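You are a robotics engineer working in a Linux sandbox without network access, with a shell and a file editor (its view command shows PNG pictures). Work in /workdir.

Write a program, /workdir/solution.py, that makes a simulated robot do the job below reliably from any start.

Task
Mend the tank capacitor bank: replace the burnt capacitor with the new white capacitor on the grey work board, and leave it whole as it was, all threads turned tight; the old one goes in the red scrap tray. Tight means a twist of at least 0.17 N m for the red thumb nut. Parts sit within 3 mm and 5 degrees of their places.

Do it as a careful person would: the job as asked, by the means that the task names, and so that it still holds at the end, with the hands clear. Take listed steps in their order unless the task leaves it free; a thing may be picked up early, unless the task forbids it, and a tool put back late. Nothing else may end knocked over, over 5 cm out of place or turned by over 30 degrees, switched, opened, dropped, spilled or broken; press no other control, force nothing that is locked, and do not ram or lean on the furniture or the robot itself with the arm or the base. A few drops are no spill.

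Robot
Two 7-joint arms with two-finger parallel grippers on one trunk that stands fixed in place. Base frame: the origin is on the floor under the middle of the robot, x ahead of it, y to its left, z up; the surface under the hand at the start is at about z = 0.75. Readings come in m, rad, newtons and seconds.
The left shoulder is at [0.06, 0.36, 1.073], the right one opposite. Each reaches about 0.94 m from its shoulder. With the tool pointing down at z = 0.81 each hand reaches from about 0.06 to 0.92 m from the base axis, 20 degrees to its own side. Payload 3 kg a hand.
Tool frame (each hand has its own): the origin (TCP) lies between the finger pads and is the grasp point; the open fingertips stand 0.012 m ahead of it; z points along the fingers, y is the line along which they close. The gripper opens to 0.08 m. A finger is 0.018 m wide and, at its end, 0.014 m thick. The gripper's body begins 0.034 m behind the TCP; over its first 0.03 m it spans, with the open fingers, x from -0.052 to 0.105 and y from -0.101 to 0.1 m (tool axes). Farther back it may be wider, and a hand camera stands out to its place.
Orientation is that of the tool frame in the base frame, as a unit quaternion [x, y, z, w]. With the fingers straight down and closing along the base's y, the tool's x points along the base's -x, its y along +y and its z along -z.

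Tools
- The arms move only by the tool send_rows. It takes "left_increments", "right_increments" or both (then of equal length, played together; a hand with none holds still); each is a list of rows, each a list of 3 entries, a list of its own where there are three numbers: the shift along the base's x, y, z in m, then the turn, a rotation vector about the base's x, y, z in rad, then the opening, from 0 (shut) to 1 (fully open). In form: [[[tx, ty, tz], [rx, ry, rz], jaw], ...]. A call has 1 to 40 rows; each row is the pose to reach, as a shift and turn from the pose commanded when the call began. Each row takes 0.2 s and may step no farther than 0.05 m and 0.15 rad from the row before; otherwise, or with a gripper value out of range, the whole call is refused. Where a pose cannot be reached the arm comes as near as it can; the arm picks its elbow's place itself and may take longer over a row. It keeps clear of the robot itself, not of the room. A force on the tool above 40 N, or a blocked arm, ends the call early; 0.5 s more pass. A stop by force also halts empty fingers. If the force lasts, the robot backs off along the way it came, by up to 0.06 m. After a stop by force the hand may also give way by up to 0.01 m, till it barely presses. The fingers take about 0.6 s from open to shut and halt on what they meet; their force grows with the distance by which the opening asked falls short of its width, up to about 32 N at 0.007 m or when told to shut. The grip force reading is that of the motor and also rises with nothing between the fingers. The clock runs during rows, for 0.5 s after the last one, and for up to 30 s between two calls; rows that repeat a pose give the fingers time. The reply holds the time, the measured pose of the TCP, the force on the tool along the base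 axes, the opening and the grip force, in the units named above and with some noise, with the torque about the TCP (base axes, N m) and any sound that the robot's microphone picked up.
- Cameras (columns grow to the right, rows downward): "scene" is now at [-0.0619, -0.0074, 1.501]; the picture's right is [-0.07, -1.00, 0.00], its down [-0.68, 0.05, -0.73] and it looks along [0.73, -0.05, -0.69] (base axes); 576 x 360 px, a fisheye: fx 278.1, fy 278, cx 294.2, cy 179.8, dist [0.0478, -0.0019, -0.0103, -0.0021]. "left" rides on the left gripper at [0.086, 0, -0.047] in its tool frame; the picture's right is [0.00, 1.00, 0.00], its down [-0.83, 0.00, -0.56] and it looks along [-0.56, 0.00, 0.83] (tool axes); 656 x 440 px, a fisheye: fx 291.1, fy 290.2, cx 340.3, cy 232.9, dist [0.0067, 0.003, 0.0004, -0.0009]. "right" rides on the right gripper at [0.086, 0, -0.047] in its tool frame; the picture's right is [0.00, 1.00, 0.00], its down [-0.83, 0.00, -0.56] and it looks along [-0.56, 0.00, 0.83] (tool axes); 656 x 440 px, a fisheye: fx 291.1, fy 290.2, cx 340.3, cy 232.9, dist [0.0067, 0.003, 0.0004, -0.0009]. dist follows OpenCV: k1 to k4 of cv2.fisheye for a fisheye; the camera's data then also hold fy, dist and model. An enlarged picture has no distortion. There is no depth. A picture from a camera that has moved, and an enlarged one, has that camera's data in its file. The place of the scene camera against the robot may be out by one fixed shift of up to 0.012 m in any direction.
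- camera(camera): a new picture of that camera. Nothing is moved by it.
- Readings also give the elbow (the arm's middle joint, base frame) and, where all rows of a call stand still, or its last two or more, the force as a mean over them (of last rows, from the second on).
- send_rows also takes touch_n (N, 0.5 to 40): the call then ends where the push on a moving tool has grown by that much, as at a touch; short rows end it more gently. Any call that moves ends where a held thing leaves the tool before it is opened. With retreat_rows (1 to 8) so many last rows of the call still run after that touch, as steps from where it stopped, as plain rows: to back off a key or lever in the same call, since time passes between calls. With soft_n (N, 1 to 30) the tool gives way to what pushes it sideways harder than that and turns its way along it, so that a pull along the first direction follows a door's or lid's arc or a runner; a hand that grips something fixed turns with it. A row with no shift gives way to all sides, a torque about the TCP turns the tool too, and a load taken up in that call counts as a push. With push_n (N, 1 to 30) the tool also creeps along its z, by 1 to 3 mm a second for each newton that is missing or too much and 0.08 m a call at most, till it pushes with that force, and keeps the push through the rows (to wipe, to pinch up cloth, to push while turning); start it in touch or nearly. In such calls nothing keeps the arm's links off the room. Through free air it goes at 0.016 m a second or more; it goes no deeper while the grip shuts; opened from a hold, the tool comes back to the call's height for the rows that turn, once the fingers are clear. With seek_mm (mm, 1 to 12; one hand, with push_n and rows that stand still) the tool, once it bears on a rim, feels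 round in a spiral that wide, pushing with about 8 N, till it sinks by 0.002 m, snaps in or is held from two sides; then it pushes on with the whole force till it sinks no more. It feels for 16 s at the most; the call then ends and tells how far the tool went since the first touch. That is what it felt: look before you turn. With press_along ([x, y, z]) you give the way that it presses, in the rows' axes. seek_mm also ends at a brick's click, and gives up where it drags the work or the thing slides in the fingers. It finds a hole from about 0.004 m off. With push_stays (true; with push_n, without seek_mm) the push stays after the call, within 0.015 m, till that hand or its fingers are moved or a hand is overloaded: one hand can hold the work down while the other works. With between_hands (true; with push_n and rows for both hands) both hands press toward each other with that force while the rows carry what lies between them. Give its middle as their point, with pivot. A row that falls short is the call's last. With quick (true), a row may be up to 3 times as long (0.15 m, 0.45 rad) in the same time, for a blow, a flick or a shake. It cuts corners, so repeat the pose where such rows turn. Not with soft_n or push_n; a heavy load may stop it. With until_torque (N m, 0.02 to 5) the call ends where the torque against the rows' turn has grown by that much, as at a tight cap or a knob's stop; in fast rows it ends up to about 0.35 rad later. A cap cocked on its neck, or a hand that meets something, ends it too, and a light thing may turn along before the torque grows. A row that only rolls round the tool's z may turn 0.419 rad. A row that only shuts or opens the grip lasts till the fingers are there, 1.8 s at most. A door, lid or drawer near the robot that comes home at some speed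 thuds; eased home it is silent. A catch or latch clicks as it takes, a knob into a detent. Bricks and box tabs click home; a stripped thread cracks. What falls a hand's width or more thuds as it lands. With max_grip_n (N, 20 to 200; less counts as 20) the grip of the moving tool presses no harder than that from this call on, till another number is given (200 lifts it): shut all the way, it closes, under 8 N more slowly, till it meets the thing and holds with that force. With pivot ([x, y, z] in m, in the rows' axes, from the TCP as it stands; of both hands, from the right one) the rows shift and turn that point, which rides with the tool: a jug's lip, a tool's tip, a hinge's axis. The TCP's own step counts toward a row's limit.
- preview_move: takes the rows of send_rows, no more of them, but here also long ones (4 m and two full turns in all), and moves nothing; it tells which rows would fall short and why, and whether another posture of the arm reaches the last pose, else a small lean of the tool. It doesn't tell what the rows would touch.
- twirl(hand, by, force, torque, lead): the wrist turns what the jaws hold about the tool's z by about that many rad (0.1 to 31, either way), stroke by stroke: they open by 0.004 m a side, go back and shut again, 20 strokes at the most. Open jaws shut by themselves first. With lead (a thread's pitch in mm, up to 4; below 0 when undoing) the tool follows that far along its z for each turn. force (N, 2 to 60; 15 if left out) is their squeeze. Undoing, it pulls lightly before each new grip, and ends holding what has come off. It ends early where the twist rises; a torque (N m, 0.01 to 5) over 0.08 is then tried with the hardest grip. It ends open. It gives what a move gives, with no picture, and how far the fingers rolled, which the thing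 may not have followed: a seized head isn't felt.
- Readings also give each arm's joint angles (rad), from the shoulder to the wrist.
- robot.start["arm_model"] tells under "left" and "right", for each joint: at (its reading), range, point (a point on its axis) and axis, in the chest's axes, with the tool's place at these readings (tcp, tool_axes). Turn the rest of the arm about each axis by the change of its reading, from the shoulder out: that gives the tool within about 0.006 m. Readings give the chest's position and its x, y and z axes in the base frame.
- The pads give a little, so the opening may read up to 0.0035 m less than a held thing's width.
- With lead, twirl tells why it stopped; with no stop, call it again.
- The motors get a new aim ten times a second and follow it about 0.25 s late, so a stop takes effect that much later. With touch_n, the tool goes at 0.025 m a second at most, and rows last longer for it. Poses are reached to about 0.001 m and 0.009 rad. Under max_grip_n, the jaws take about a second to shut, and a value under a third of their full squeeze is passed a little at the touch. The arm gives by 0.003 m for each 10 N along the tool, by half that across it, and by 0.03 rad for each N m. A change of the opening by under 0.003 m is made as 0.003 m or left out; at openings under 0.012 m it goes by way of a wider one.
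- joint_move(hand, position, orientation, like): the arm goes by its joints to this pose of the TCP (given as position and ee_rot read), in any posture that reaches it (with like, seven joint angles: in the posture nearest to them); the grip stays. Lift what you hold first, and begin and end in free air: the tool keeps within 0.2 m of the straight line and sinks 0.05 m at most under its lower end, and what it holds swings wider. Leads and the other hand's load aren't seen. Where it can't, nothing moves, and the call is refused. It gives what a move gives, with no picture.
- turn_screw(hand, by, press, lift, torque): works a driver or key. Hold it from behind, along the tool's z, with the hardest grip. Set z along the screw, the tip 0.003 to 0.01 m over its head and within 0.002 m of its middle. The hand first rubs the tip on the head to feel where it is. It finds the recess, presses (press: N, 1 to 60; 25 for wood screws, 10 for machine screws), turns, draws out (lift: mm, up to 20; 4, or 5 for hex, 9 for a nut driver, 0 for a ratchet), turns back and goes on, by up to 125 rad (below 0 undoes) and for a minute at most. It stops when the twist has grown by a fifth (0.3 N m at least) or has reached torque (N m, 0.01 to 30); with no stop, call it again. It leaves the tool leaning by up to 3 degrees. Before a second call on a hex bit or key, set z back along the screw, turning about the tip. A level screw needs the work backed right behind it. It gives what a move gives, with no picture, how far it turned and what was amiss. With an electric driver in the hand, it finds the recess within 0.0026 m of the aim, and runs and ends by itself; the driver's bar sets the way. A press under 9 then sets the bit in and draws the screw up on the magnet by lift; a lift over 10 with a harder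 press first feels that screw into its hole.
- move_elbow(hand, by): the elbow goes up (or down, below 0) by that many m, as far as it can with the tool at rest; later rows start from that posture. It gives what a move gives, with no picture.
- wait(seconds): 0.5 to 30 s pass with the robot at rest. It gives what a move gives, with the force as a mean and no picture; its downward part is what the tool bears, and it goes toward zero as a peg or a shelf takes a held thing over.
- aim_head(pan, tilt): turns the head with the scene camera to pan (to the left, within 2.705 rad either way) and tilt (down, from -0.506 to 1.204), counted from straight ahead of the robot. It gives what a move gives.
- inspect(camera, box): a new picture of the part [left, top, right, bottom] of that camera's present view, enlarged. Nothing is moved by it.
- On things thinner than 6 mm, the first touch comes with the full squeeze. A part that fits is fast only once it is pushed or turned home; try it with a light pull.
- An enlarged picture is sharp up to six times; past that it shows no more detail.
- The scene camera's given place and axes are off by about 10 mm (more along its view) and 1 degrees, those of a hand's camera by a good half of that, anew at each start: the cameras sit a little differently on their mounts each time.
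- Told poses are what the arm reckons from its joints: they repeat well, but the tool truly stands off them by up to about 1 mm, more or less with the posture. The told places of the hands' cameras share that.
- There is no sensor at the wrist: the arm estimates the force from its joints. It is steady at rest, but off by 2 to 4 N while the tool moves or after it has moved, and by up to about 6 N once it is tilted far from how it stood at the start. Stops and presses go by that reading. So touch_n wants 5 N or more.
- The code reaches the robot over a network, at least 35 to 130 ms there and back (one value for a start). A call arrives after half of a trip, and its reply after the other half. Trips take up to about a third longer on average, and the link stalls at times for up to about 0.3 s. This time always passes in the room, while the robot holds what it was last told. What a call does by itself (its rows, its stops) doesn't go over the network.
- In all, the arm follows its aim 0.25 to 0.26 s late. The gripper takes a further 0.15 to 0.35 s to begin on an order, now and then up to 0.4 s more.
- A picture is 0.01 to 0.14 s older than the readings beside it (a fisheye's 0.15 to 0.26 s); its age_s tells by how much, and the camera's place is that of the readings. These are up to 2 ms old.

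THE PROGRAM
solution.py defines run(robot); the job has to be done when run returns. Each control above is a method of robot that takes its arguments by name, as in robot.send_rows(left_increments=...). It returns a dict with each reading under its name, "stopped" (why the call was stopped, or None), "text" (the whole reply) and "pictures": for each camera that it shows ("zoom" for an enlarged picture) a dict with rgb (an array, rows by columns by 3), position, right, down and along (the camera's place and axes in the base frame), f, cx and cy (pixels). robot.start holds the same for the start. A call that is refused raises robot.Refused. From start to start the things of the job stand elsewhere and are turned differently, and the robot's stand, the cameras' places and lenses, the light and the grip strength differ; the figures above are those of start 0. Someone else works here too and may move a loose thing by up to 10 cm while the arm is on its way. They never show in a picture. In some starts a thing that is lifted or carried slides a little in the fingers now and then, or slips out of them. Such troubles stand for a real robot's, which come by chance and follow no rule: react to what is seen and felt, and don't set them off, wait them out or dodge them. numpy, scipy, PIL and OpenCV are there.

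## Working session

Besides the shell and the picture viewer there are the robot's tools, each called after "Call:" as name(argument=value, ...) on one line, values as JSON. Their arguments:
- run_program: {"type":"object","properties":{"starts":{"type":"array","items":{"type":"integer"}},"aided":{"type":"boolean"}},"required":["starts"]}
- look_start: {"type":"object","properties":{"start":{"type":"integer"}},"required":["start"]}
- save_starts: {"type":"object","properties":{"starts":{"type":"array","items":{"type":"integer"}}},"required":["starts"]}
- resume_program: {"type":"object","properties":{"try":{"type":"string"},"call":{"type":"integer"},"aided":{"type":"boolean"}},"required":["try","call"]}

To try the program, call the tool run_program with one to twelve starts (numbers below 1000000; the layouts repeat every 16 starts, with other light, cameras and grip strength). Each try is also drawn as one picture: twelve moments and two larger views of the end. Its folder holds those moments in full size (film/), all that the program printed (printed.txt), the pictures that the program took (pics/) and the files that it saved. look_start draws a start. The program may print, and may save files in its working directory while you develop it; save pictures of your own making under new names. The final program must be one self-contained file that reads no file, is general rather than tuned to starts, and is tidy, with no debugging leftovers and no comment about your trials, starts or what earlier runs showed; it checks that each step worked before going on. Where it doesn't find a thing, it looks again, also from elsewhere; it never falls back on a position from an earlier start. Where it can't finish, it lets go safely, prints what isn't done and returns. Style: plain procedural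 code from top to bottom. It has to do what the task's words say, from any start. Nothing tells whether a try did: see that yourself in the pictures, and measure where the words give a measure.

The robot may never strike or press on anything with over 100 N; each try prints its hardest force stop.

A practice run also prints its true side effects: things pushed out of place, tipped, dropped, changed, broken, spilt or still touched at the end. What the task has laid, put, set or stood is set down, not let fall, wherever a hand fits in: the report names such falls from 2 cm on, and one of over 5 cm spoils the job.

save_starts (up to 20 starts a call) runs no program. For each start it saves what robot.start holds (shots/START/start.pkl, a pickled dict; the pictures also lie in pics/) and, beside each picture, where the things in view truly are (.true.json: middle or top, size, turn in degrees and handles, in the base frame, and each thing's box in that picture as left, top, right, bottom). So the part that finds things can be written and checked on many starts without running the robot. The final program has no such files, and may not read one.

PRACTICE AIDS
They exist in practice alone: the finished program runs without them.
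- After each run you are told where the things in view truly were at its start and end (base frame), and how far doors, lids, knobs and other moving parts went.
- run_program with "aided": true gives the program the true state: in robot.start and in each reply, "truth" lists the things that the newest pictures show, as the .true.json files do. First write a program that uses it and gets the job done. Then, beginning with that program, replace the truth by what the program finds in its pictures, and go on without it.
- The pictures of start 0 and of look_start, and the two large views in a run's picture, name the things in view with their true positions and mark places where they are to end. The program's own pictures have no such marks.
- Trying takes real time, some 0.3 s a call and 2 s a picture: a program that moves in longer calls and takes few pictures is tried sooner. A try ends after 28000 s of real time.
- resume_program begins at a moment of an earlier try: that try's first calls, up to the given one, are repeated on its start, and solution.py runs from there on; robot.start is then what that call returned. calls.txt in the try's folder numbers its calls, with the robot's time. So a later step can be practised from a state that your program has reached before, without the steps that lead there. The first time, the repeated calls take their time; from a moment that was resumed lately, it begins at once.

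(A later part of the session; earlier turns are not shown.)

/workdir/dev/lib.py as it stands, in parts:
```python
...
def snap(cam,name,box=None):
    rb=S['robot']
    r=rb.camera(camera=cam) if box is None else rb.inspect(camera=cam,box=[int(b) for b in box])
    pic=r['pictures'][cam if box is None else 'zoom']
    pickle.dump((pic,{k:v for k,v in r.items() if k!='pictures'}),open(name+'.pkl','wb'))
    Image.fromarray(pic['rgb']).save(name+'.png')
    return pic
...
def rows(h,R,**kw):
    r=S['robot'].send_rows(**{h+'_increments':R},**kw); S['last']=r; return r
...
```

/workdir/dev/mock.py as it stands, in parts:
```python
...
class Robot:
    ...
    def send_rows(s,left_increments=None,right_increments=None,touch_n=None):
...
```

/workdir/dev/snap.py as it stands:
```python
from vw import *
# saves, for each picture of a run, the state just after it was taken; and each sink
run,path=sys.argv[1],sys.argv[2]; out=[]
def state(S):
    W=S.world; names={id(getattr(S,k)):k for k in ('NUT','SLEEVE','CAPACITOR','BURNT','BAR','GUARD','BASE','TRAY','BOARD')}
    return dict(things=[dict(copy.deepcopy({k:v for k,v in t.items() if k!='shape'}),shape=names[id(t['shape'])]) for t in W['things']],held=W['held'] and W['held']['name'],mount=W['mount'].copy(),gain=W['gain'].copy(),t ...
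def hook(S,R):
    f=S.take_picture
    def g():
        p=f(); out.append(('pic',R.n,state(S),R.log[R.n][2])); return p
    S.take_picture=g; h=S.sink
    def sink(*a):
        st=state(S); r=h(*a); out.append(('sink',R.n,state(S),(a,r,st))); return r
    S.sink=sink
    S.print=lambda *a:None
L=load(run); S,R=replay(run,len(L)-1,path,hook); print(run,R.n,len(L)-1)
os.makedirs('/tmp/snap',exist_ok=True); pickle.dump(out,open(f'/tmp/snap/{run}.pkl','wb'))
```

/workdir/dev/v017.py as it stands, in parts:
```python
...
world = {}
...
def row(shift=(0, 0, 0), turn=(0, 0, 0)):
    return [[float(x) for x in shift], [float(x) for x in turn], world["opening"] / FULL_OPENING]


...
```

View /tmp/v.png

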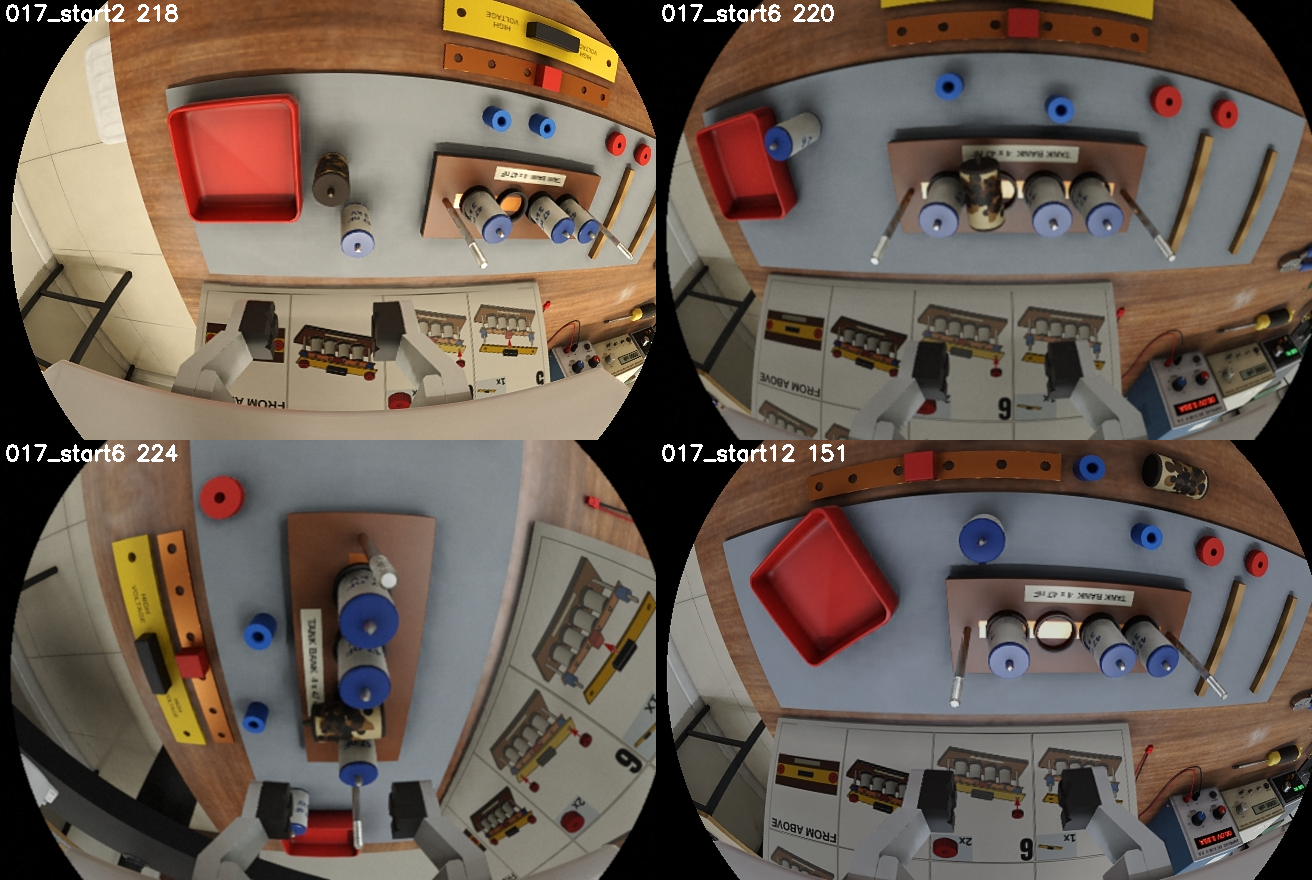

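```bash
cd /workdir/dev && cat >> snap.py <<'EOF'
EOF
cat > snapall.sh <<'EOF'
#!/bin/bash
# snapall.sh 017
export OMP_NUM_THREADS=1 OPENBLAS_NUM_THREADS=1
ls /workdir/runs | grep "^$1_" | xargs -P2 -I{} python3 /workdir/dev/snap.py {} /workdir/dev/v$1.py
EOF
chmod +x snapall.sh; cat > /tmp/tail17.py <<'EOF'
_send=send
def send(rows,**options):
    R=world['robot']; nxt=R.log[R.n+1] if R.n+1<len(R.log) else None
    if world['held'] and nxt and nxt[0]=='send_rows' and not options and rows[-1][2]==0 and (nxt[1].get('left_increments') or [[0,0,0]])[-1][2]>0:
        world['reading']=R.send_rows(left_increments=rows); return _send([row()])
    return _send(rows,**options)
EOF
cat /tmp/tail17.py >> v017.py; cp /tmp/tail17.py tail_replay.py; time ./snapall.sh 017
```

```text
017_start1 92 92
017_start10 109 109
017_start14 292 292
017_start2 224 224
017_start12 200 200
017_start3 153 153
017_start4 172 172
017_start5 96 96
017_start7 111 111
017_start6 246 246
017_start8 259 259
017_start9 142 142
real	2m0.325s
user	3m37.535s
sys	0m9.123s
```

```bash
cd /workdir; wc -l src/*.py; cat src/a_model.py
```

```text
  281 src/a_model.py
  237 src/b_see.py
  156 src/c_move.py
  130 src/d_plan.py
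  130 src/e_track.py
  252 src/f_handle.py
  166 src/g_run.py
 1352 total
"""Replaces the burnt capacitor of the tank capacitor bank, working with the left arm.

Every part is modelled as a few convex solids. Their outlines are fitted to the hand camera's
pictures, and grips, resting places and paths are planned on a height map of that model.
Poses are 4 x 4 matrices in the base frame. The bank and the board have x along their length,
y toward the robot and z = 0 on top of the board.
"""
import re
from functools import lru_cache
from itertools import product

import cv2
import numpy as np
from numpy.linalg import inv, norm
from scipy.spatial.transform import Rotation

UP = np.array([0.0, 0.0, 1.0])
FINGERS_DOWN = np.diag([-1.0, 1.0, -1.0])
LEFT_SHOULDER = np.array([0.06, 0.36, 1.073])
RIGHT_HAND_REST = np.array([0.42, -0.36, 1.10])
ARM_LENGTH = 0.717         # from the shoulder to the wrist
WRIST_SWEEP = 5.4          # how far the wrist can roll, rad
FULL_OPENING = 0.08
FINGERTIP = 0.012          # how far the fingertips stand ahead of the tool's origin
FINGER_ROOM = 0.012        # how much wider than a part the fingers open
MARGIN = 0.0012            # least room between the hand and anything else
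ROOMS = {7: 0.0, 4: 0.1, 2: 0.3, 0: 0.5}   # millimetres to spare sideways, and what so few cost a plan
TABLE_HEIGHT = 0.75
MAP_CORNER = np.array([0.0, -0.8])
MAP_CELLS = (1600, 1400)   # rows along y and columns along x, a millimetre each

BOARD_THICKNESS = 0.006
STUDS = (-0.084, 0.084)
CUPS = (-0.054, -0.018, 0.018, 0.054)
CAPACITOR_SEAT, BAR_SEAT, SLEEVE_SEAT, GUARD_SEAT, NUT_SEAT = 0.014, 0.060, 0.063, 0.081, 0.0848
NUT_START = NUT_SEAT + 0.006   # where a nut rests on the beginning of the thread
THREAD_PITCH = 0.001
LEAD_PER_RAD = THREAD_PITCH / (2 * np.pi)
SHORT_STROKE = 1.3         # enough to take a snug nut to the twist at which the pads slip, rad
NUT_PRESS = 0.0012         # how far the hand presses a nut down while turning it on
NUT_TORQUE = 0.23          # with a margin over the 0.17 N m asked for
OPEN_GROUND = (-0.16, 0.138)   # in the board's frame: where a toppled part is easiest to grip anew
OVERSHOOT = 0.008          # how far below its expected rest a part is felt for
SEAT_OFFSETS = ((0, 0), (-0.0014, 0), (0.0014, 0), (0, 0.0012), (0, -0.0012), (-0.0028, 0), (0.0028, 0))

FAINT, SEEN, SURE = 0.35, 0.5, 0.7   # shares of an outline found in a picture
ON_SURFACE = (0.01, 0.01, 0, 0, 0, 0.2)
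ANYHOW = (0.01, 0.01, 0.01, 0.3, 0.3, 0.3)
IN_FINGERS = (0, 0, 0.005, 0, 0, 0)
ALONG_STUD = (0.0002, 0.0002, 0.01, 0, 0, 0)
CAMERA_PLAY = (0.0006, 0.0006, 0.0012, 0.0012, 0.0012, 0.0012)

world = {}


class Unfinished(Exception):
    """The job cannot go on."""


class Astray(Exception):
    """The part being handled is not where the model has it."""


# ---------------------------------------------------------------- geometry

def pose(position=(0, 0, 0), turn=(0, 0, 0)):
    result = np.eye(4)
    result[:3, :3] = Rotation.from_rotvec(turn).as_matrix()
    result[:3, 3] = position
    return result


def carry(frame, points):
    return np.asarray(points) @ frame[:3, :3].T + frame[:3, 3]


def nudged(frame, shift=(0, 0, 0), turn=(0, 0, 0)):
    """The pose shifted along the base axes and turned about its own origin."""
    result = pose(frame[:3, 3] + shift, turn)
    result[:3, :3] = result[:3, :3] @ frame[:3, :3]
    return result


def at_height(frame, height):
    return nudged(frame, UP * (height - frame[2, 3]))


def turn_between(start, goal):
    return Rotation.from_matrix(goal[:3, :3] @ start[:3, :3].T).as_rotvec()


def distance(first, second):
    return norm(first[:3, 3] - second[:3, 3])


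def sideways(kind, first, second):
    """How far any point of a thing of this kind moves sideways between two poses."""
    return norm((carry(first, kind["bulk"]) - carry(second, kind["bulk"]))[:, :2], axis=1).max()


def yaw_of(frame):
    return np.arctan2(frame[1, 0], frame[0, 0])


def lean_of(frame):
    return np.arccos(np.clip(frame[2, 2], -1, 1))


def wrap(angle):
    return (angle + np.pi) % (2 * np.pi) - np.pi


def unit(vectors):
    return vectors / np.maximum(norm(vectors, axis=-1, keepdims=True), 1e-12)


def ramp(value, zero, one):
    return np.clip((value - zero) / (one - zero), 0, 1)


# ---------------------------------------------------------------- the parts

def prism(plan, low, high, colour=None, hollow=False):
    """An upright convex solid: its planes, points along its edges and points that fill it."""
    bottom, top = (np.c_[plan, np.full(len(plan), height)] for height in (low, high))
    sides = unit(np.cross(np.roll(top, -1, 0) - top, UP))
    points, ways, faces = [], [], []
    for i, side in enumerate(sides):
        j = (i + 1) % len(sides)
        for start, end, other in ((top[i], top[j], UP), (bottom[i], bottom[j], -UP),
                                  (bottom[i], top[i], sides[i - 1])):
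            count = int(np.clip(np.ceil(norm(end - start) / 0.003), 1, 50))
            points += [start + (end - start) * (k + 0.5) / count for k in range(count)]
            ways += [unit(end - start)] * count
            faces += [(side, other)] * count
    normals = np.vstack([sides, UP, -UP])
    offsets = np.r_[(sides * top).sum(1), high, -low]
    spans = [np.linspace(a, b, int((b - a) / 0.005) + 2)
             for a, b in zip(np.min(plan, 0), np.max(plan, 0))]
    grid = np.stack(np.meshgrid(*spans, np.linspace(low, high, 3)), -1).reshape(-1, 3)
    corners = np.vstack([bottom, top])
    bulk = np.vstack([corners, grid[(grid @ normals.T < offsets + 1e-6).all(1)]])
    return dict(points=np.array(points), ways=np.array(ways), faces=np.array(faces), bulk=bulk,
                normals=normals, offsets=offsets, corners=corners, colour=colour, hollow=hollow)


def disc(diameter, low, high, colour=None, x=0.0):
    angles = np.arange(24) * np.pi / 12
    radius = 0.503 * diameter
    return prism(np.c_[x + radius * np.cos(angles), radius * np.sin(angles)], low, high, colour)


def block(xs, ys, low, high, **looks):
    (left, right), (near, far) = sorted(xs), sorted(ys)
    return prism([(left, near), (right, near), (right, far), (left, far)], low, high, **looks)


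def slab(length, width, low, high, **looks):
    return block((-length / 2, length / 2), (-width / 2, width / 2), low, high, **looks)


def skin(lows, highs, step):
    """Points all over a box but for its face of least z."""
    spans = [np.linspace(low, high, int((high - low) / step) + 2) for low, high in zip(lows, highs)]
    grid = np.stack(np.meshgrid(*spans), -1).reshape(-1, 3)
    return grid[(grid == highs).any(1) | (grid == lows)[:, :2].any(1)]


def shape(*solids, slop=0.0012, **handling):
    """A kind of thing. Its first solid is the one by whose colour it is searched for.

    slop is how far its true outline may lie off the model. A part that is handled has the width
    and the top of its grip, a place on the board's frame to be parked near, and its form.
    """
    filled = [solid for solid in solids if not solid["hollow"]]
    return dict(handling, slop=slop, filled=filled,
                marks=[solid for solid in solids if solid["colour"]],
                bulk=np.vstack([solid["bulk"] for solid in filled]),
                normals=np.vstack([solid["normals"] for solid in filled]),
                offsets=np.concatenate([solid["offsets"] for solid in filled]),
                firsts=np.cumsum([0] + [len(solid["offsets"]) for solid in filled[:-1]]))


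NUT = shape(disc(0.0244, 0.0038, 0.013, "red"), disc(0.012, 0, 0.0038),
            width=0.0244, top=0.013, parking=(0.11, 0.077), form="disc")
SLEEVE = shape(disc(0.018, 0, 0.018, "blue"),
               width=0.018, top=0.018, parking=(0.0, 0.077), form="roller")
CAPACITOR = shape(disc(0.026, 0.0435, 0.046, "blue"), disc(0.0255, 0, 0.0435, "any"),
                  disc(0.0045, 0.046, 0.053, "any"),
                  width=0.026, top=0.046, parking=(-0.12, 0.077), form="roller")
BURNT = shape(disc(0.026, 0, 0.046, "dark"), disc(0.005, 0.046, 0.053),
              width=0.026, top=0.046, parking=(-0.12, 0.077), form="roller")
BAR = shape(slab(0.02, 0.02, 0.003, 0.017, colour="red"), slab(0.19, 0.02, 0, 0.003, colour="any"),
            width=0.02, top=0.017, parking=(0.0, 0.12), form="strip")
GUARD = shape(slab(0.196, 0.034, 0, 0.004, colour="yellow"), slab(0.05, 0.012, 0.004, 0.019),
              width=0.05, top=0.019, parking=(0.0, 0.157), form="strip")
BASE = shape(slab(0.196, 0.08, 0.0132, 0.0136, colour="brown"), slab(0.196, 0.08, 0, 0.0132),
             *[disc(0.006, 0.0136, 0.099, x=x) for x in STUDS],
             *[disc(0.033, 0.0136, 0.020, x=x) for x in CUPS], form="strip")
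TRAY = shape(slab(0.098, 0.098, 0, 0.028, colour="red", hollow=True), slab(0.098, 0.098, 0, 0.004),
             *[block((x, 0.9 * x), (-0.049, 0.049), 0, 0.028) for x in (-0.049, 0.049)],
             *[block((-0.049, 0.049), (y, 0.9 * y), 0, 0.028) for y in (-0.049, 0.049)],
             slop=0.003, form="box")
# The board comes with its two rails and with the room taken by the leaflet that leans behind it.
BOARD = shape(slab(0.64, 0.2, -BOARD_THICKNESS, 0, colour="grey"),
              *[block((x - 0.006, x + 0.006), (-0.078, 0.053), 0, 0.01) for x in (0.16, 0.26)],
              *[block((-0.36, 0.11), (-0.115 - y, -0.124 - y), 0, 0.012 + 1.97 * y)
                for y in np.arange(15) * 0.009], slop=0.003)
# In the tool's frame: the gripper's body, the camera's bracket, the camera, the box opposite, the wrist.
HAND_BODY = np.vstack([skin((-0.027, -0.104, -0.10), (0.027, 0.104, -0.034), 0.006),
                       skin((0.027, -0.017, -0.10), (0.113, 0.017, -0.054), 0.006),
                       skin((0.081, -0.017, -0.054), (0.106, 0.017, -0.042), 0.006),
                       skin((-0.055, -0.019, -0.10), (-0.027, 0.019, -0.042), 0.006),
                       skin((-0.09, -0.09, -0.2), (0.09, 0.09, -0.10), 0.02)])


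@lru_cache(maxsize=None)
def fingers(millimetres):
    half = millimetres / 2000
    return shape(*[block((-side, side), (sign * (half + inner), sign * (half + outer)), low, high)
                   for sign in (1, -1)
                   for side, inner, outer, low, high in ((0.009, 0, 0.0145, -0.010, 0.012),
                                                         (0.011, 0.004, 0.036, -0.034, -0.010))])


def add_thing(name, kind, place="loose"):
    """Enters a thing in the model. Its place is a seat (x, z) on the bank, or a word."""
    thing = dict(name=name, shape=kind, place=place, seat=place, pose=None, seen=False)
    world["things"].append(thing)
    return thing


def is_seat(place):
    return isinstance(place, tuple)


def seat_pose(seat):
    return world["base"]["pose"] @ pose((seat[0], 0, seat[1]))


def seated():
    return [thing for thing in world["things"] if is_seat(thing["place"])]


def set_bank(base_pose):
    world["base"]["pose"] = base_pose
    for thing in seated():
        thing["pose"] = seat_pose(thing["place"])


def others(*things):
    """All things of known pose but the given ones."""
    names = [thing["name"] for thing in things if thing]
    return [thing for thing in world["things"]
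            if thing["pose"] is not None and thing["name"] not in names]


def relief(things):
    """A height map of the table with these things on it, each a little wider than it is."""
    heights = np.full(MAP_CELLS, world["table"], np.float32)
    solids = [carry(thing["pose"], solid["corners"])
              for thing in things for solid in thing["shape"]["filled"]]
    for corners in sorted(solids, key=lambda corners: corners[:, 2].max()):
        cells = np.rint((corners[:, :2] - MAP_CORNER) * 1000).astype(np.int32)
        cv2.fillConvexPoly(heights, cv2.convexHull(cells), float(corners[:, 2].max()))
    return widened(heights, 1)


def widened(heights, millimetres):
    return cv2.dilate(heights, cv2.getStructuringElement(cv2.MORPH_ELLIPSE, (2 * millimetres + 1,) * 2))


def floor_under(points, heights):
    cells = np.rint((points[..., :2] - MAP_CORNER) * 1000).astype(int)
    return heights[cells[..., 1].clip(0, MAP_CELLS[0] - 1), cells[..., 0].clip(0, MAP_CELLS[1] - 1)]


def clearance(points, heights):
    return (points[:, 2] - floor_under(points, heights)).min()
```

```bash
cd /workdir; cat src/b_see.py src/c_move.py
```

```text
# ---------------------------------------------------------------- seeing

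def prepared(picture, hand=None):
    """A picture with balanced colours; one of the left hand's has that hand's pose with it."""
    picture = dict(picture, hand=hand, image=(picture["rgb"] * world["gain"]).astype(np.float32))
    correct_camera(picture)
    return picture


def correct_camera(picture):
    """Sets the camera's place and axes, allowing for how it really sits on the hand."""
    turn = picture["hand"]["pose"][:3, :3] if picture["hand"] else np.zeros((3, 3))
    told = np.array([picture["right"], picture["down"], picture["along"]]).T
    picture["eye"] = picture["position"] + turn @ world["mount"][:3]
    picture["axes"] = Rotation.from_rotvec(turn @ world["mount"][3:]).as_matrix() @ told


def take_picture():
    opening = round(world["reading"]["left_opening"] * 1000)
    picture = world["robot"].camera(camera="left")["pictures"]["left"]
    return prepared(picture, dict(pose=tool(), shape=fingers(opening)))


def project(picture, points):
    x, y, z = np.moveaxis((points - picture["eye"]) @ picture["axes"], -1, 0)
    radius = np.maximum(np.hypot(x, y), 1e-9)
    angle = np.arctan2(radius, z)
    scale = angle * np.polyval([*picture["dist"][::-1], 1], angle ** 2) / radius
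    return np.stack([picture["cx"] + picture["f"] * x * scale,
                     picture["cy"] + picture["fy"] * y * scale], -1).astype(np.float32)


def sample(picture, image, points):
    return cv2.remap(image, project(picture, points), None, cv2.INTER_LINEAR)


def in_view(picture, points):
    rows, columns = picture["image"].shape[:2]
    pixels = project(picture, points)
    rays = unit(points - picture["eye"])
    inside = (pixels > 4).all(-1) & (pixels < (columns - 5, rows - 5)).all(-1)
    inside &= rays @ picture["axes"][:, 2] > np.cos(1.08)
    if picture["hand"]:
        inside &= rays @ picture["hand"]["pose"][:3, 2] > np.cos(1.22)
    return inside


def unhidden(picture, points, things):
    """Which points are in view with none of these things, and no finger, in front of them."""
    free = in_view(picture, points)
    nearly_there = 1 - 0.003 / norm(points - picture["eye"], axis=1, keepdims=True)
    for thing in things + ([picture["hand"]] if picture["hand"] else []):
        kind, frame = thing["shape"], inv(thing["pose"])
        eye = carry(frame, picture["eye"])
        slopes = (carry(frame, points) - eye) @ kind["normals"].T + 1e-12
        crossings = (kind["offsets"] - kind["normals"] @ eye) / slopes
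        enter = np.maximum.reduceat(np.where(slopes < 0, crossings, 0), kind["firsts"], axis=1)
        leave = np.minimum.reduceat(np.where(slopes > 0, crossings, 1), kind["firsts"], axis=1)
        free &= ~(enter < np.minimum(leave, nearly_there)).any(1)
    return free


def likeness(rgb, colour):
    """How much these balanced pixels look like the named colour, from 0 to 1."""
    red, green, blue = np.moveaxis(rgb, -1, 0)
    level = rgb.max(-1)
    saturation = (level - rgb.min(-1)) / (level + 0.03)
    if colour == "dark":
        return ramp(rgb.mean(-1), 0.27, 0.17) * ramp(red - 2.5 * green, 0.05, 0.0)
    if colour == "grey":
        return ramp(saturation, 0.2, 0.1) * ramp(level, 0.2, 0.3)
    hue = np.degrees(np.arctan2(1.732 * (green - blue), 2 * red - green - blue))
    middle, span, pale, full = {"red": (0, 10, 0.25, 0.4), "yellow": (51, 12, 0.35, 0.5),
                                "blue": (-132, 28, 0.14, 0.26), "brown": (14, 22, 0.12, 0.25)}[colour]
    return ramp(np.abs(hue - middle), span + 5, span - 2) * ramp(saturation, pale, full)


def outline(solid, frame, eye):
    """Points on a solid's silhouette as seen from the eye, with the outward direction at each."""
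    sights = solid["points"] - carry(inv(frame), eye)
    facing = (solid["faces"] * sights[:, None]).sum(-1) < 0
    rim = facing[:, 0] != facing[:, 1]
    outward = unit(np.cross(solid["ways"][rim], sights[rim]))
    outward *= np.sign((outward * solid["faces"][rim].sum(1)).sum(1, keepdims=True))
    return carry(frame, solid["points"][rim]), outward @ frame[:3, :3].T


def edge_offsets(picture, points, outward, colour, reach):
    """How far outward of each point the colour ends in the picture; NaN where no edge is in reach."""
    blur = 4
    step = norm(points - picture["eye"], axis=1) / picture["f"] / 2
    count = int(reach / np.median(step)) + blur + 2
    offsets = np.arange(-count, count + 1) * step[:, None]
    rgb = sample(picture, picture["image"], points[:, None] + outward[:, None] * offsets[..., None])
    offsets = offsets[:, blur:-blur]
    tint = rgb if colour in ("any", "dark") else rgb - rgb.mean(-1, keepdims=True)
    score = np.sqrt(norm(tint[:, :-2 * blur] - tint[:, 2 * blur:], axis=-1))
    score *= 1 - 0.5 * (offsets / offsets[:, -1:]) ** 2
    if colour == "any":
        score *= 0.5
    else:
        like = likeness(rgb, colour)
        score *= like[:, :-2 * blur] * (1.15 - like[:, 2 * blur:])
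    each, best = np.arange(len(points)), score.argmax(1)
    across = tint[each[:, None], best[:, None] + np.arange(2 * blur + 1)]
    jump = across[:, :1] - across[:, -1:]
    inner = ((across - across[:, -1:]) * jump).sum(-1) / np.maximum((jump ** 2).sum(-1), 1e-9)
    found = offsets[each, best] + (inner.clip(0, 1).sum(1) - 0.5 - blur) * step
    return np.where(score[each, best] > (0.09 if colour == "brown" else 0.15), found, np.nan)


def edge_equations(group, pictures, reach, about):
    """Relates the edges found to small moves of the group and of the camera on the hand.

    Also gives the share of the visible outline that lies on an edge, or None if little shows.
    """
    rows, shares = [np.zeros((0, 13))], []
    centre, axes, things = about[:3, 3], about[:3, :3], others(*group) + group
    for picture, thing in product(pictures, group):
        matches = []
        for solid in thing["shape"]["marks"]:
            points, outward = outline(solid, thing["pose"], picture["eye"])
            free = unhidden(picture, points + 0.0007 * outward, things)
            if free.mean() < 0.25:
                break
            points, outward = points[free], outward[free]
            found = edge_offsets(picture, points, outward, solid["colour"], reach)
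            rays, turn = points - picture["eye"], picture["hand"]["pose"][:3, :3]
            matches.append(np.mean(np.abs(found) < thing["shape"]["slop"] + 0.002 * norm(rays, axis=1)))
            row = np.c_[outward @ axes, np.cross(points - centre, outward) @ axes,
                        -outward @ turn, -np.cross(rays, outward) @ turn, found]
            rows.append(row[np.isfinite(found)] * (0.5 if solid["colour"] == "any" else 1))
        if matches:
            shares.append(matches[0] * (0.6 + 0.4 * np.mean(matches[1:] or matches)))
    rows = np.vstack(rows)
    return rows[:, :12], rows[:, 12], np.mean(shares) if shares else None


def fit(group, pictures, freedom, reach=0.004, about=None, camera_play=np.zeros(6)):
    """Moves a rigid group of things until its outlines lie on the edges in the pictures.

    freedom holds the expected shifts and turns, along the base axes or those of the frame about;
    with camera_play the camera's seat on the hand is tuned as well. Returns the first thing's pose
    and the share of the outline that was found, which is None if the group is out of sight.
    """
    if about is None:
        middle = group[0]["shape"]["marks"][0]["corners"].mean(0)
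        about = pose(carry(group[0]["pose"], middle))
    stiffness = (0.0003 / np.maximum(np.r_[freedom, camera_play], 1e-8)) ** 2
    moved = np.r_[np.zeros(6), world["mount"] * (np.array(camera_play) > 0)]
    finest = 1.25 * group[0]["shape"]["slop"]
    spans = np.geomspace(reach, finest, 2 + int(2 * np.log2(max(reach / finest, 1))))
    for span in [*spans, finest]:
        rows, offsets, share = edge_equations(group, pictures, span, about)
        change = np.zeros(12)
        for _ in range(5):
            weighted = rows.T / (1 + ((offsets - rows @ change) / (span / 4)) ** 2)
            change = np.linalg.solve(weighted @ rows + np.diag(stiffness),
                                     weighted @ offsets - stiffness * moved)
        moved += change
        motion = about @ pose(change[:3], change[3:6]) @ inv(about)
        about = nudged(about, about[:3, :3] @ change[:3])
        group = [dict(thing, pose=motion @ thing["pose"]) for thing in group]
        if np.any(camera_play):
            world["mount"] = moved[6:].copy()
            for picture in pictures:
                correct_camera(picture)
    return group[0]["pose"], share


def is_seen(share):
    return share is not None and share >= SEEN


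def patches(picture, thing, height):
    """Patches of the thing's colour that no other thing explains, taken to lie this far above
    whatever is beneath them. Each is its middle, its length and its direction."""
    mark, known, cell = thing["shape"]["marks"][0], others(thing), 0.002
    mask = cv2.GaussianBlur(likeness(picture["image"], mark["colour"]), (0, 0), 1.0)
    for other in known:
        for solid in other["shape"]["marks"]:
            corners = carry(other["pose"], solid["corners"])
            if solid["colour"] == mark["colour"] and in_view(picture, corners).any():
                hull = cv2.convexHull(np.rint(project(picture, corners)).astype(np.int32))
                cv2.fillConvexPoly(mask, hull, 0)
                cv2.polylines(mask, [hull], True, 0, 5)
    xs, ys = np.meshgrid(np.arange(0.3, 1.1, cell), np.arange(-0.5, 0.6, cell))
    ground = np.dstack([xs, ys])
    points = np.dstack([ground, floor_under(ground, relief(known)) + height])
    shown = (sample(picture, mask, points) > 0.5) & in_view(picture, points)
    if world["board"]["pose"] is not None:
        shown &= carry(inv(world["board"]["pose"]), points)[..., 1] > -0.115
    count, labels, sizes, _ = cv2.connectedComponentsWithStats(
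        cv2.morphologyEx(shown.astype(np.uint8), cv2.MORPH_CLOSE, np.ones((3, 3), np.uint8)))
    expected = np.ptp(mark["corners"][:, :2], axis=0).prod() / cell ** 2
    misfit = np.abs(np.log(sizes[:, cv2.CC_STAT_AREA] / expected))
    found = []
    for label in sorted(range(1, count), key=misfit.__getitem__):
        patch = points[labels == label]
        middle = np.r_[patch[:, :2].mean(0), np.median(patch[:, 2])]
        if misfit[label] > 2.3 or len(found) == 6:
            break
        if unhidden(picture, middle[None], known)[0]:
            way = np.linalg.eigh(np.cov(patch[:, :2].T))[1][:, 1]
            found.append((middle, np.ptp(patch[:, :2] @ way), np.arctan2(way[1], way[0])))
    return found


def likely_poses(picture, thing, leans):
    """Poses in which the thing would account for a patch of its colour."""
    kind = thing["shape"]
    middle = kind["marks"][0]["corners"].mean(0)
    yaw = 0 if thing["pose"] is None else yaw_of(thing["pose"])
    spins = {"strip": sorted(np.arange(-15, 16) * 0.1, key=abs),
             "box": np.arange(6) * np.pi / 12}.get(kind["form"], [0])
    ways = [(middle[2], [pose(turn=UP * (yaw + spin)) for spin in spins])]
    for lean in leans if kind["form"] == "roller" else ():
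        ways.append((middle[2] * np.cos(lean) + kind["width"] / 2 * np.sin(lean),
                     [pose(turn=UP * azimuth) @ pose(turn=(0, lean, 0))
                      for azimuth in np.arange(12) * np.pi / 6]))
    for height, turns in ways:
        for (centre, _, _), turned in product(patches(picture, thing, height), turns):
            yield nudged(turned, centre - carry(turned, middle))


def search(thing, pictures, within=np.inf, leans=(), freedom=ON_SURFACE):
    """The pose within this distance of the thing's last that explains the pictures best, and its
    share. leans lists the ways in which the thing may have toppled."""
    best, best_share = None, 0.0
    for guess in likely_poses(pictures[0], thing, leans):
        if thing["pose"] is None or distance(guess, thing["pose"]) < within:
            found, share = fit([dict(thing, pose=guess)], pictures, freedom, reach=0.009)
            if share is not None and share > best_share:
                best, best_share = found, share
            if best_share > 0.9 and not leans:
                break
    return best, best_share
# ---------------------------------------------------------------- moving

def tool(hand="left"):
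    reading = world["reading"]
    return pose(reading[hand + "_position"], Rotation.from_quat(reading[hand + "_ee_rot"]).as_rotvec())


def hand_pose(position, heading, tilt=0.0, lean=0.0):
    """The tool looks down, its camera trailing the heading; a tilt lowers the camera's side."""
    result = pose(position)
    result[:3, :3] = Rotation.from_euler("ZYX", [heading, -tilt, lean]).as_matrix() @ FINGERS_DOWN
    return result


def middle_heading(frame):
    """The heading at which the wrist is in the middle of its range at this place."""
    x, y, _ = frame[:3, 3] - LEFT_SHOULDER
    return np.arctan2(y, x) - 0.85


def hand_angles(frame):
    heading, pitch, lean = Rotation.from_matrix(frame[:3, :3] @ FINGERS_DOWN).as_euler("ZYX")
    middle = middle_heading(frame)
    return np.array([middle + wrap(heading - middle), -pitch, lean])


def working_heading():
    """The heading with the camera in front of the board, facing it."""
    return yaw_of(world["board"]["pose"]) - np.pi / 2


def overreach(frame):
    """How much longer the arm would have to be for this pose."""
    to_wrist = frame[:3, 3] - 0.207 * frame[:3, 2] - LEFT_SHOULDER
    along = to_wrist @ frame[:3, 2]
    return np.hypot(along, norm(to_wrist - along * frame[:3, 2]) - 0.088) - ARM_LENGTH


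def reachable(frame):
    """Whether the wrist's roll and the arm's length allow this pose."""
    roll_room = WRIST_SWEEP / 2 - abs(hand_angles(frame)[0] - middle_heading(frame))
    return overreach(frame) < 0 and roll_room > 0.5 * (np.pi - lean_of(frame)) - 0.2


def drawn_in(poses):
    """The poses, each moved toward the shoulder as far as the arm's length demands."""
    return [nudged(p, unit((LEFT_SHOULDER - p[:3, 3]) * (1, 1, 0)) * 1.2 * max(overreach(p), 0))
            for p in poses]


def path(start, goal, step, turn_step=0.13):
    """Poses from start to goal along a straight line, the wrist staying within its range."""
    first, last = (np.r_[frame[:3, 3], hand_angles(frame)] for frame in (start, goal))
    count = int(max(norm((last - first)[:3]) / step, np.abs(last - first)[3:].sum() / turn_step)) + 1
    return [hand_pose(between[:3], *between[3:]) for between in np.linspace(first, last, count + 1)[1:]]


def row(shift=(0, 0, 0), turn=(0, 0, 0)):
    return [[float(x) for x in shift], [float(x) for x in turn], world["opening"] / FULL_OPENING]


def send(rows, **options):
    """Plays rows on the left arm and tells whether they ran to their end."""
    reading = world["reading"] = world["robot"].send_rows(left_increments=rows, **options)
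    held = world["held"]
    if held:
        held["pose"] = tool() @ held["grip"]
        if reading["left_opening"] < held["shape"]["width"] - 0.005:
            world["held"] = None
            raise Astray("it slipped out of the fingers")
    return not reading["stopped"]


def follow(poses, **options):
    start = tool()
    for first in range(0, len(poses), 22):
        part = poses[first:first + 22]
        if not send([row(p[:3, 3] - start[:3, 3], turn_between(start, p)) for p in part], **options):
            return False
        start = part[-1]
    return True


def feel_along(height, force=7):
    """Goes straight up or down to this height and tells whether a touch stopped it sooner."""
    return not follow(path(tool(), at_height(tool(), height), 0.005), touch_n=force)


def set_fingers(opening):
    world["opening"] = float(opening)
    send([row()])


def roll(opening, rise, angle):
    """Sets the fingers, then the height, then turns the downward hand anticlockwise from above."""
    world["opening"] = float(opening)
    count = int(abs(angle) / 0.4) + 1
    send([row()] + [row(UP * rise, UP * angle * k / count) for k in range(count + 1)])


def hand_points(opening):
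    return np.vstack([HAND_BODY, fingers(round(opening * 1000))["bulk"]])


def free_height(poses):
    """The lowest height of the tool at which the hand and its load touch nothing at these poses."""
    held = world["held"]
    points = hand_points(world["reading"]["left_opening"])
    if held:
        points = np.vstack([points, carry(held["grip"], held["shape"]["bulk"])])
    heights = relief(others(held))
    return max(frame[2, 3] - clearance(carry(frame, points), heights) for frame in poses)


def above(goal, gap, lowest=0.0):
    return at_height(goal, max(free_height([goal]) + gap, goal[2, 3] + gap, lowest))


def travel(goal):
    """Goes to a pose in free air, over everything on the way, and comes to rest there."""
    for _ in range(3):
        start = tool()
        level = free_height([start, goal] + drawn_in(path(start, goal, 0.01, 0.06))) + 0.013
        if distance(at_height(start, goal[2, 3]), goal) < 0.004 and norm(turn_between(start, goal)) < 0.04:
            level = 0.0
        corners = [at_height(end, max(level, end[2, 3])) for end in (start, goal)]
        poses = []
        for begin, end in zip([start] + corners, corners + [goal]):
            if distance(begin, end) > 0.001 or norm(turn_between(begin, end)) > 0.01:
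                poses += drawn_in(path(begin, end, 0.035) + [end])
        arrived = follow((poses or [goal]) + [goal])
        if arrived and distance(tool(), goal) < 0.003 and norm(turn_between(tool(), goal)) < 0.03:
            return
        if not arrived:
            feel_along(tool()[2, 3] + 0.03, force=15)
    raise Unfinished("the hand cannot get to where it is needed")


def go_over(spot, height, aside=0.0):
    """Brings the tool this high above the table and as nearly over the spot as the arm can."""
    offset = np.r_[spot[:2], world["table"]] - LEFT_SHOULDER
    for share in np.linspace(1, 0.6, 21):
        view = hand_pose(LEFT_SHOULDER + offset * (share, share, 1), working_heading() + aside)
        view = above(view, 0.02, world["table"] + height)
        if reachable(view):
            travel(view)
            return


def rest_right_arm():
    shift = RIGHT_HAND_REST - tool("right")[:3, 3]
    count = int(norm(shift) / 0.045) + 1
    world["reading"] = world["robot"].send_rows(
        right_increments=[[(shift * (k + 1) / count).tolist(), [0, 0, 0], 1.0] for k in range(count)])
```

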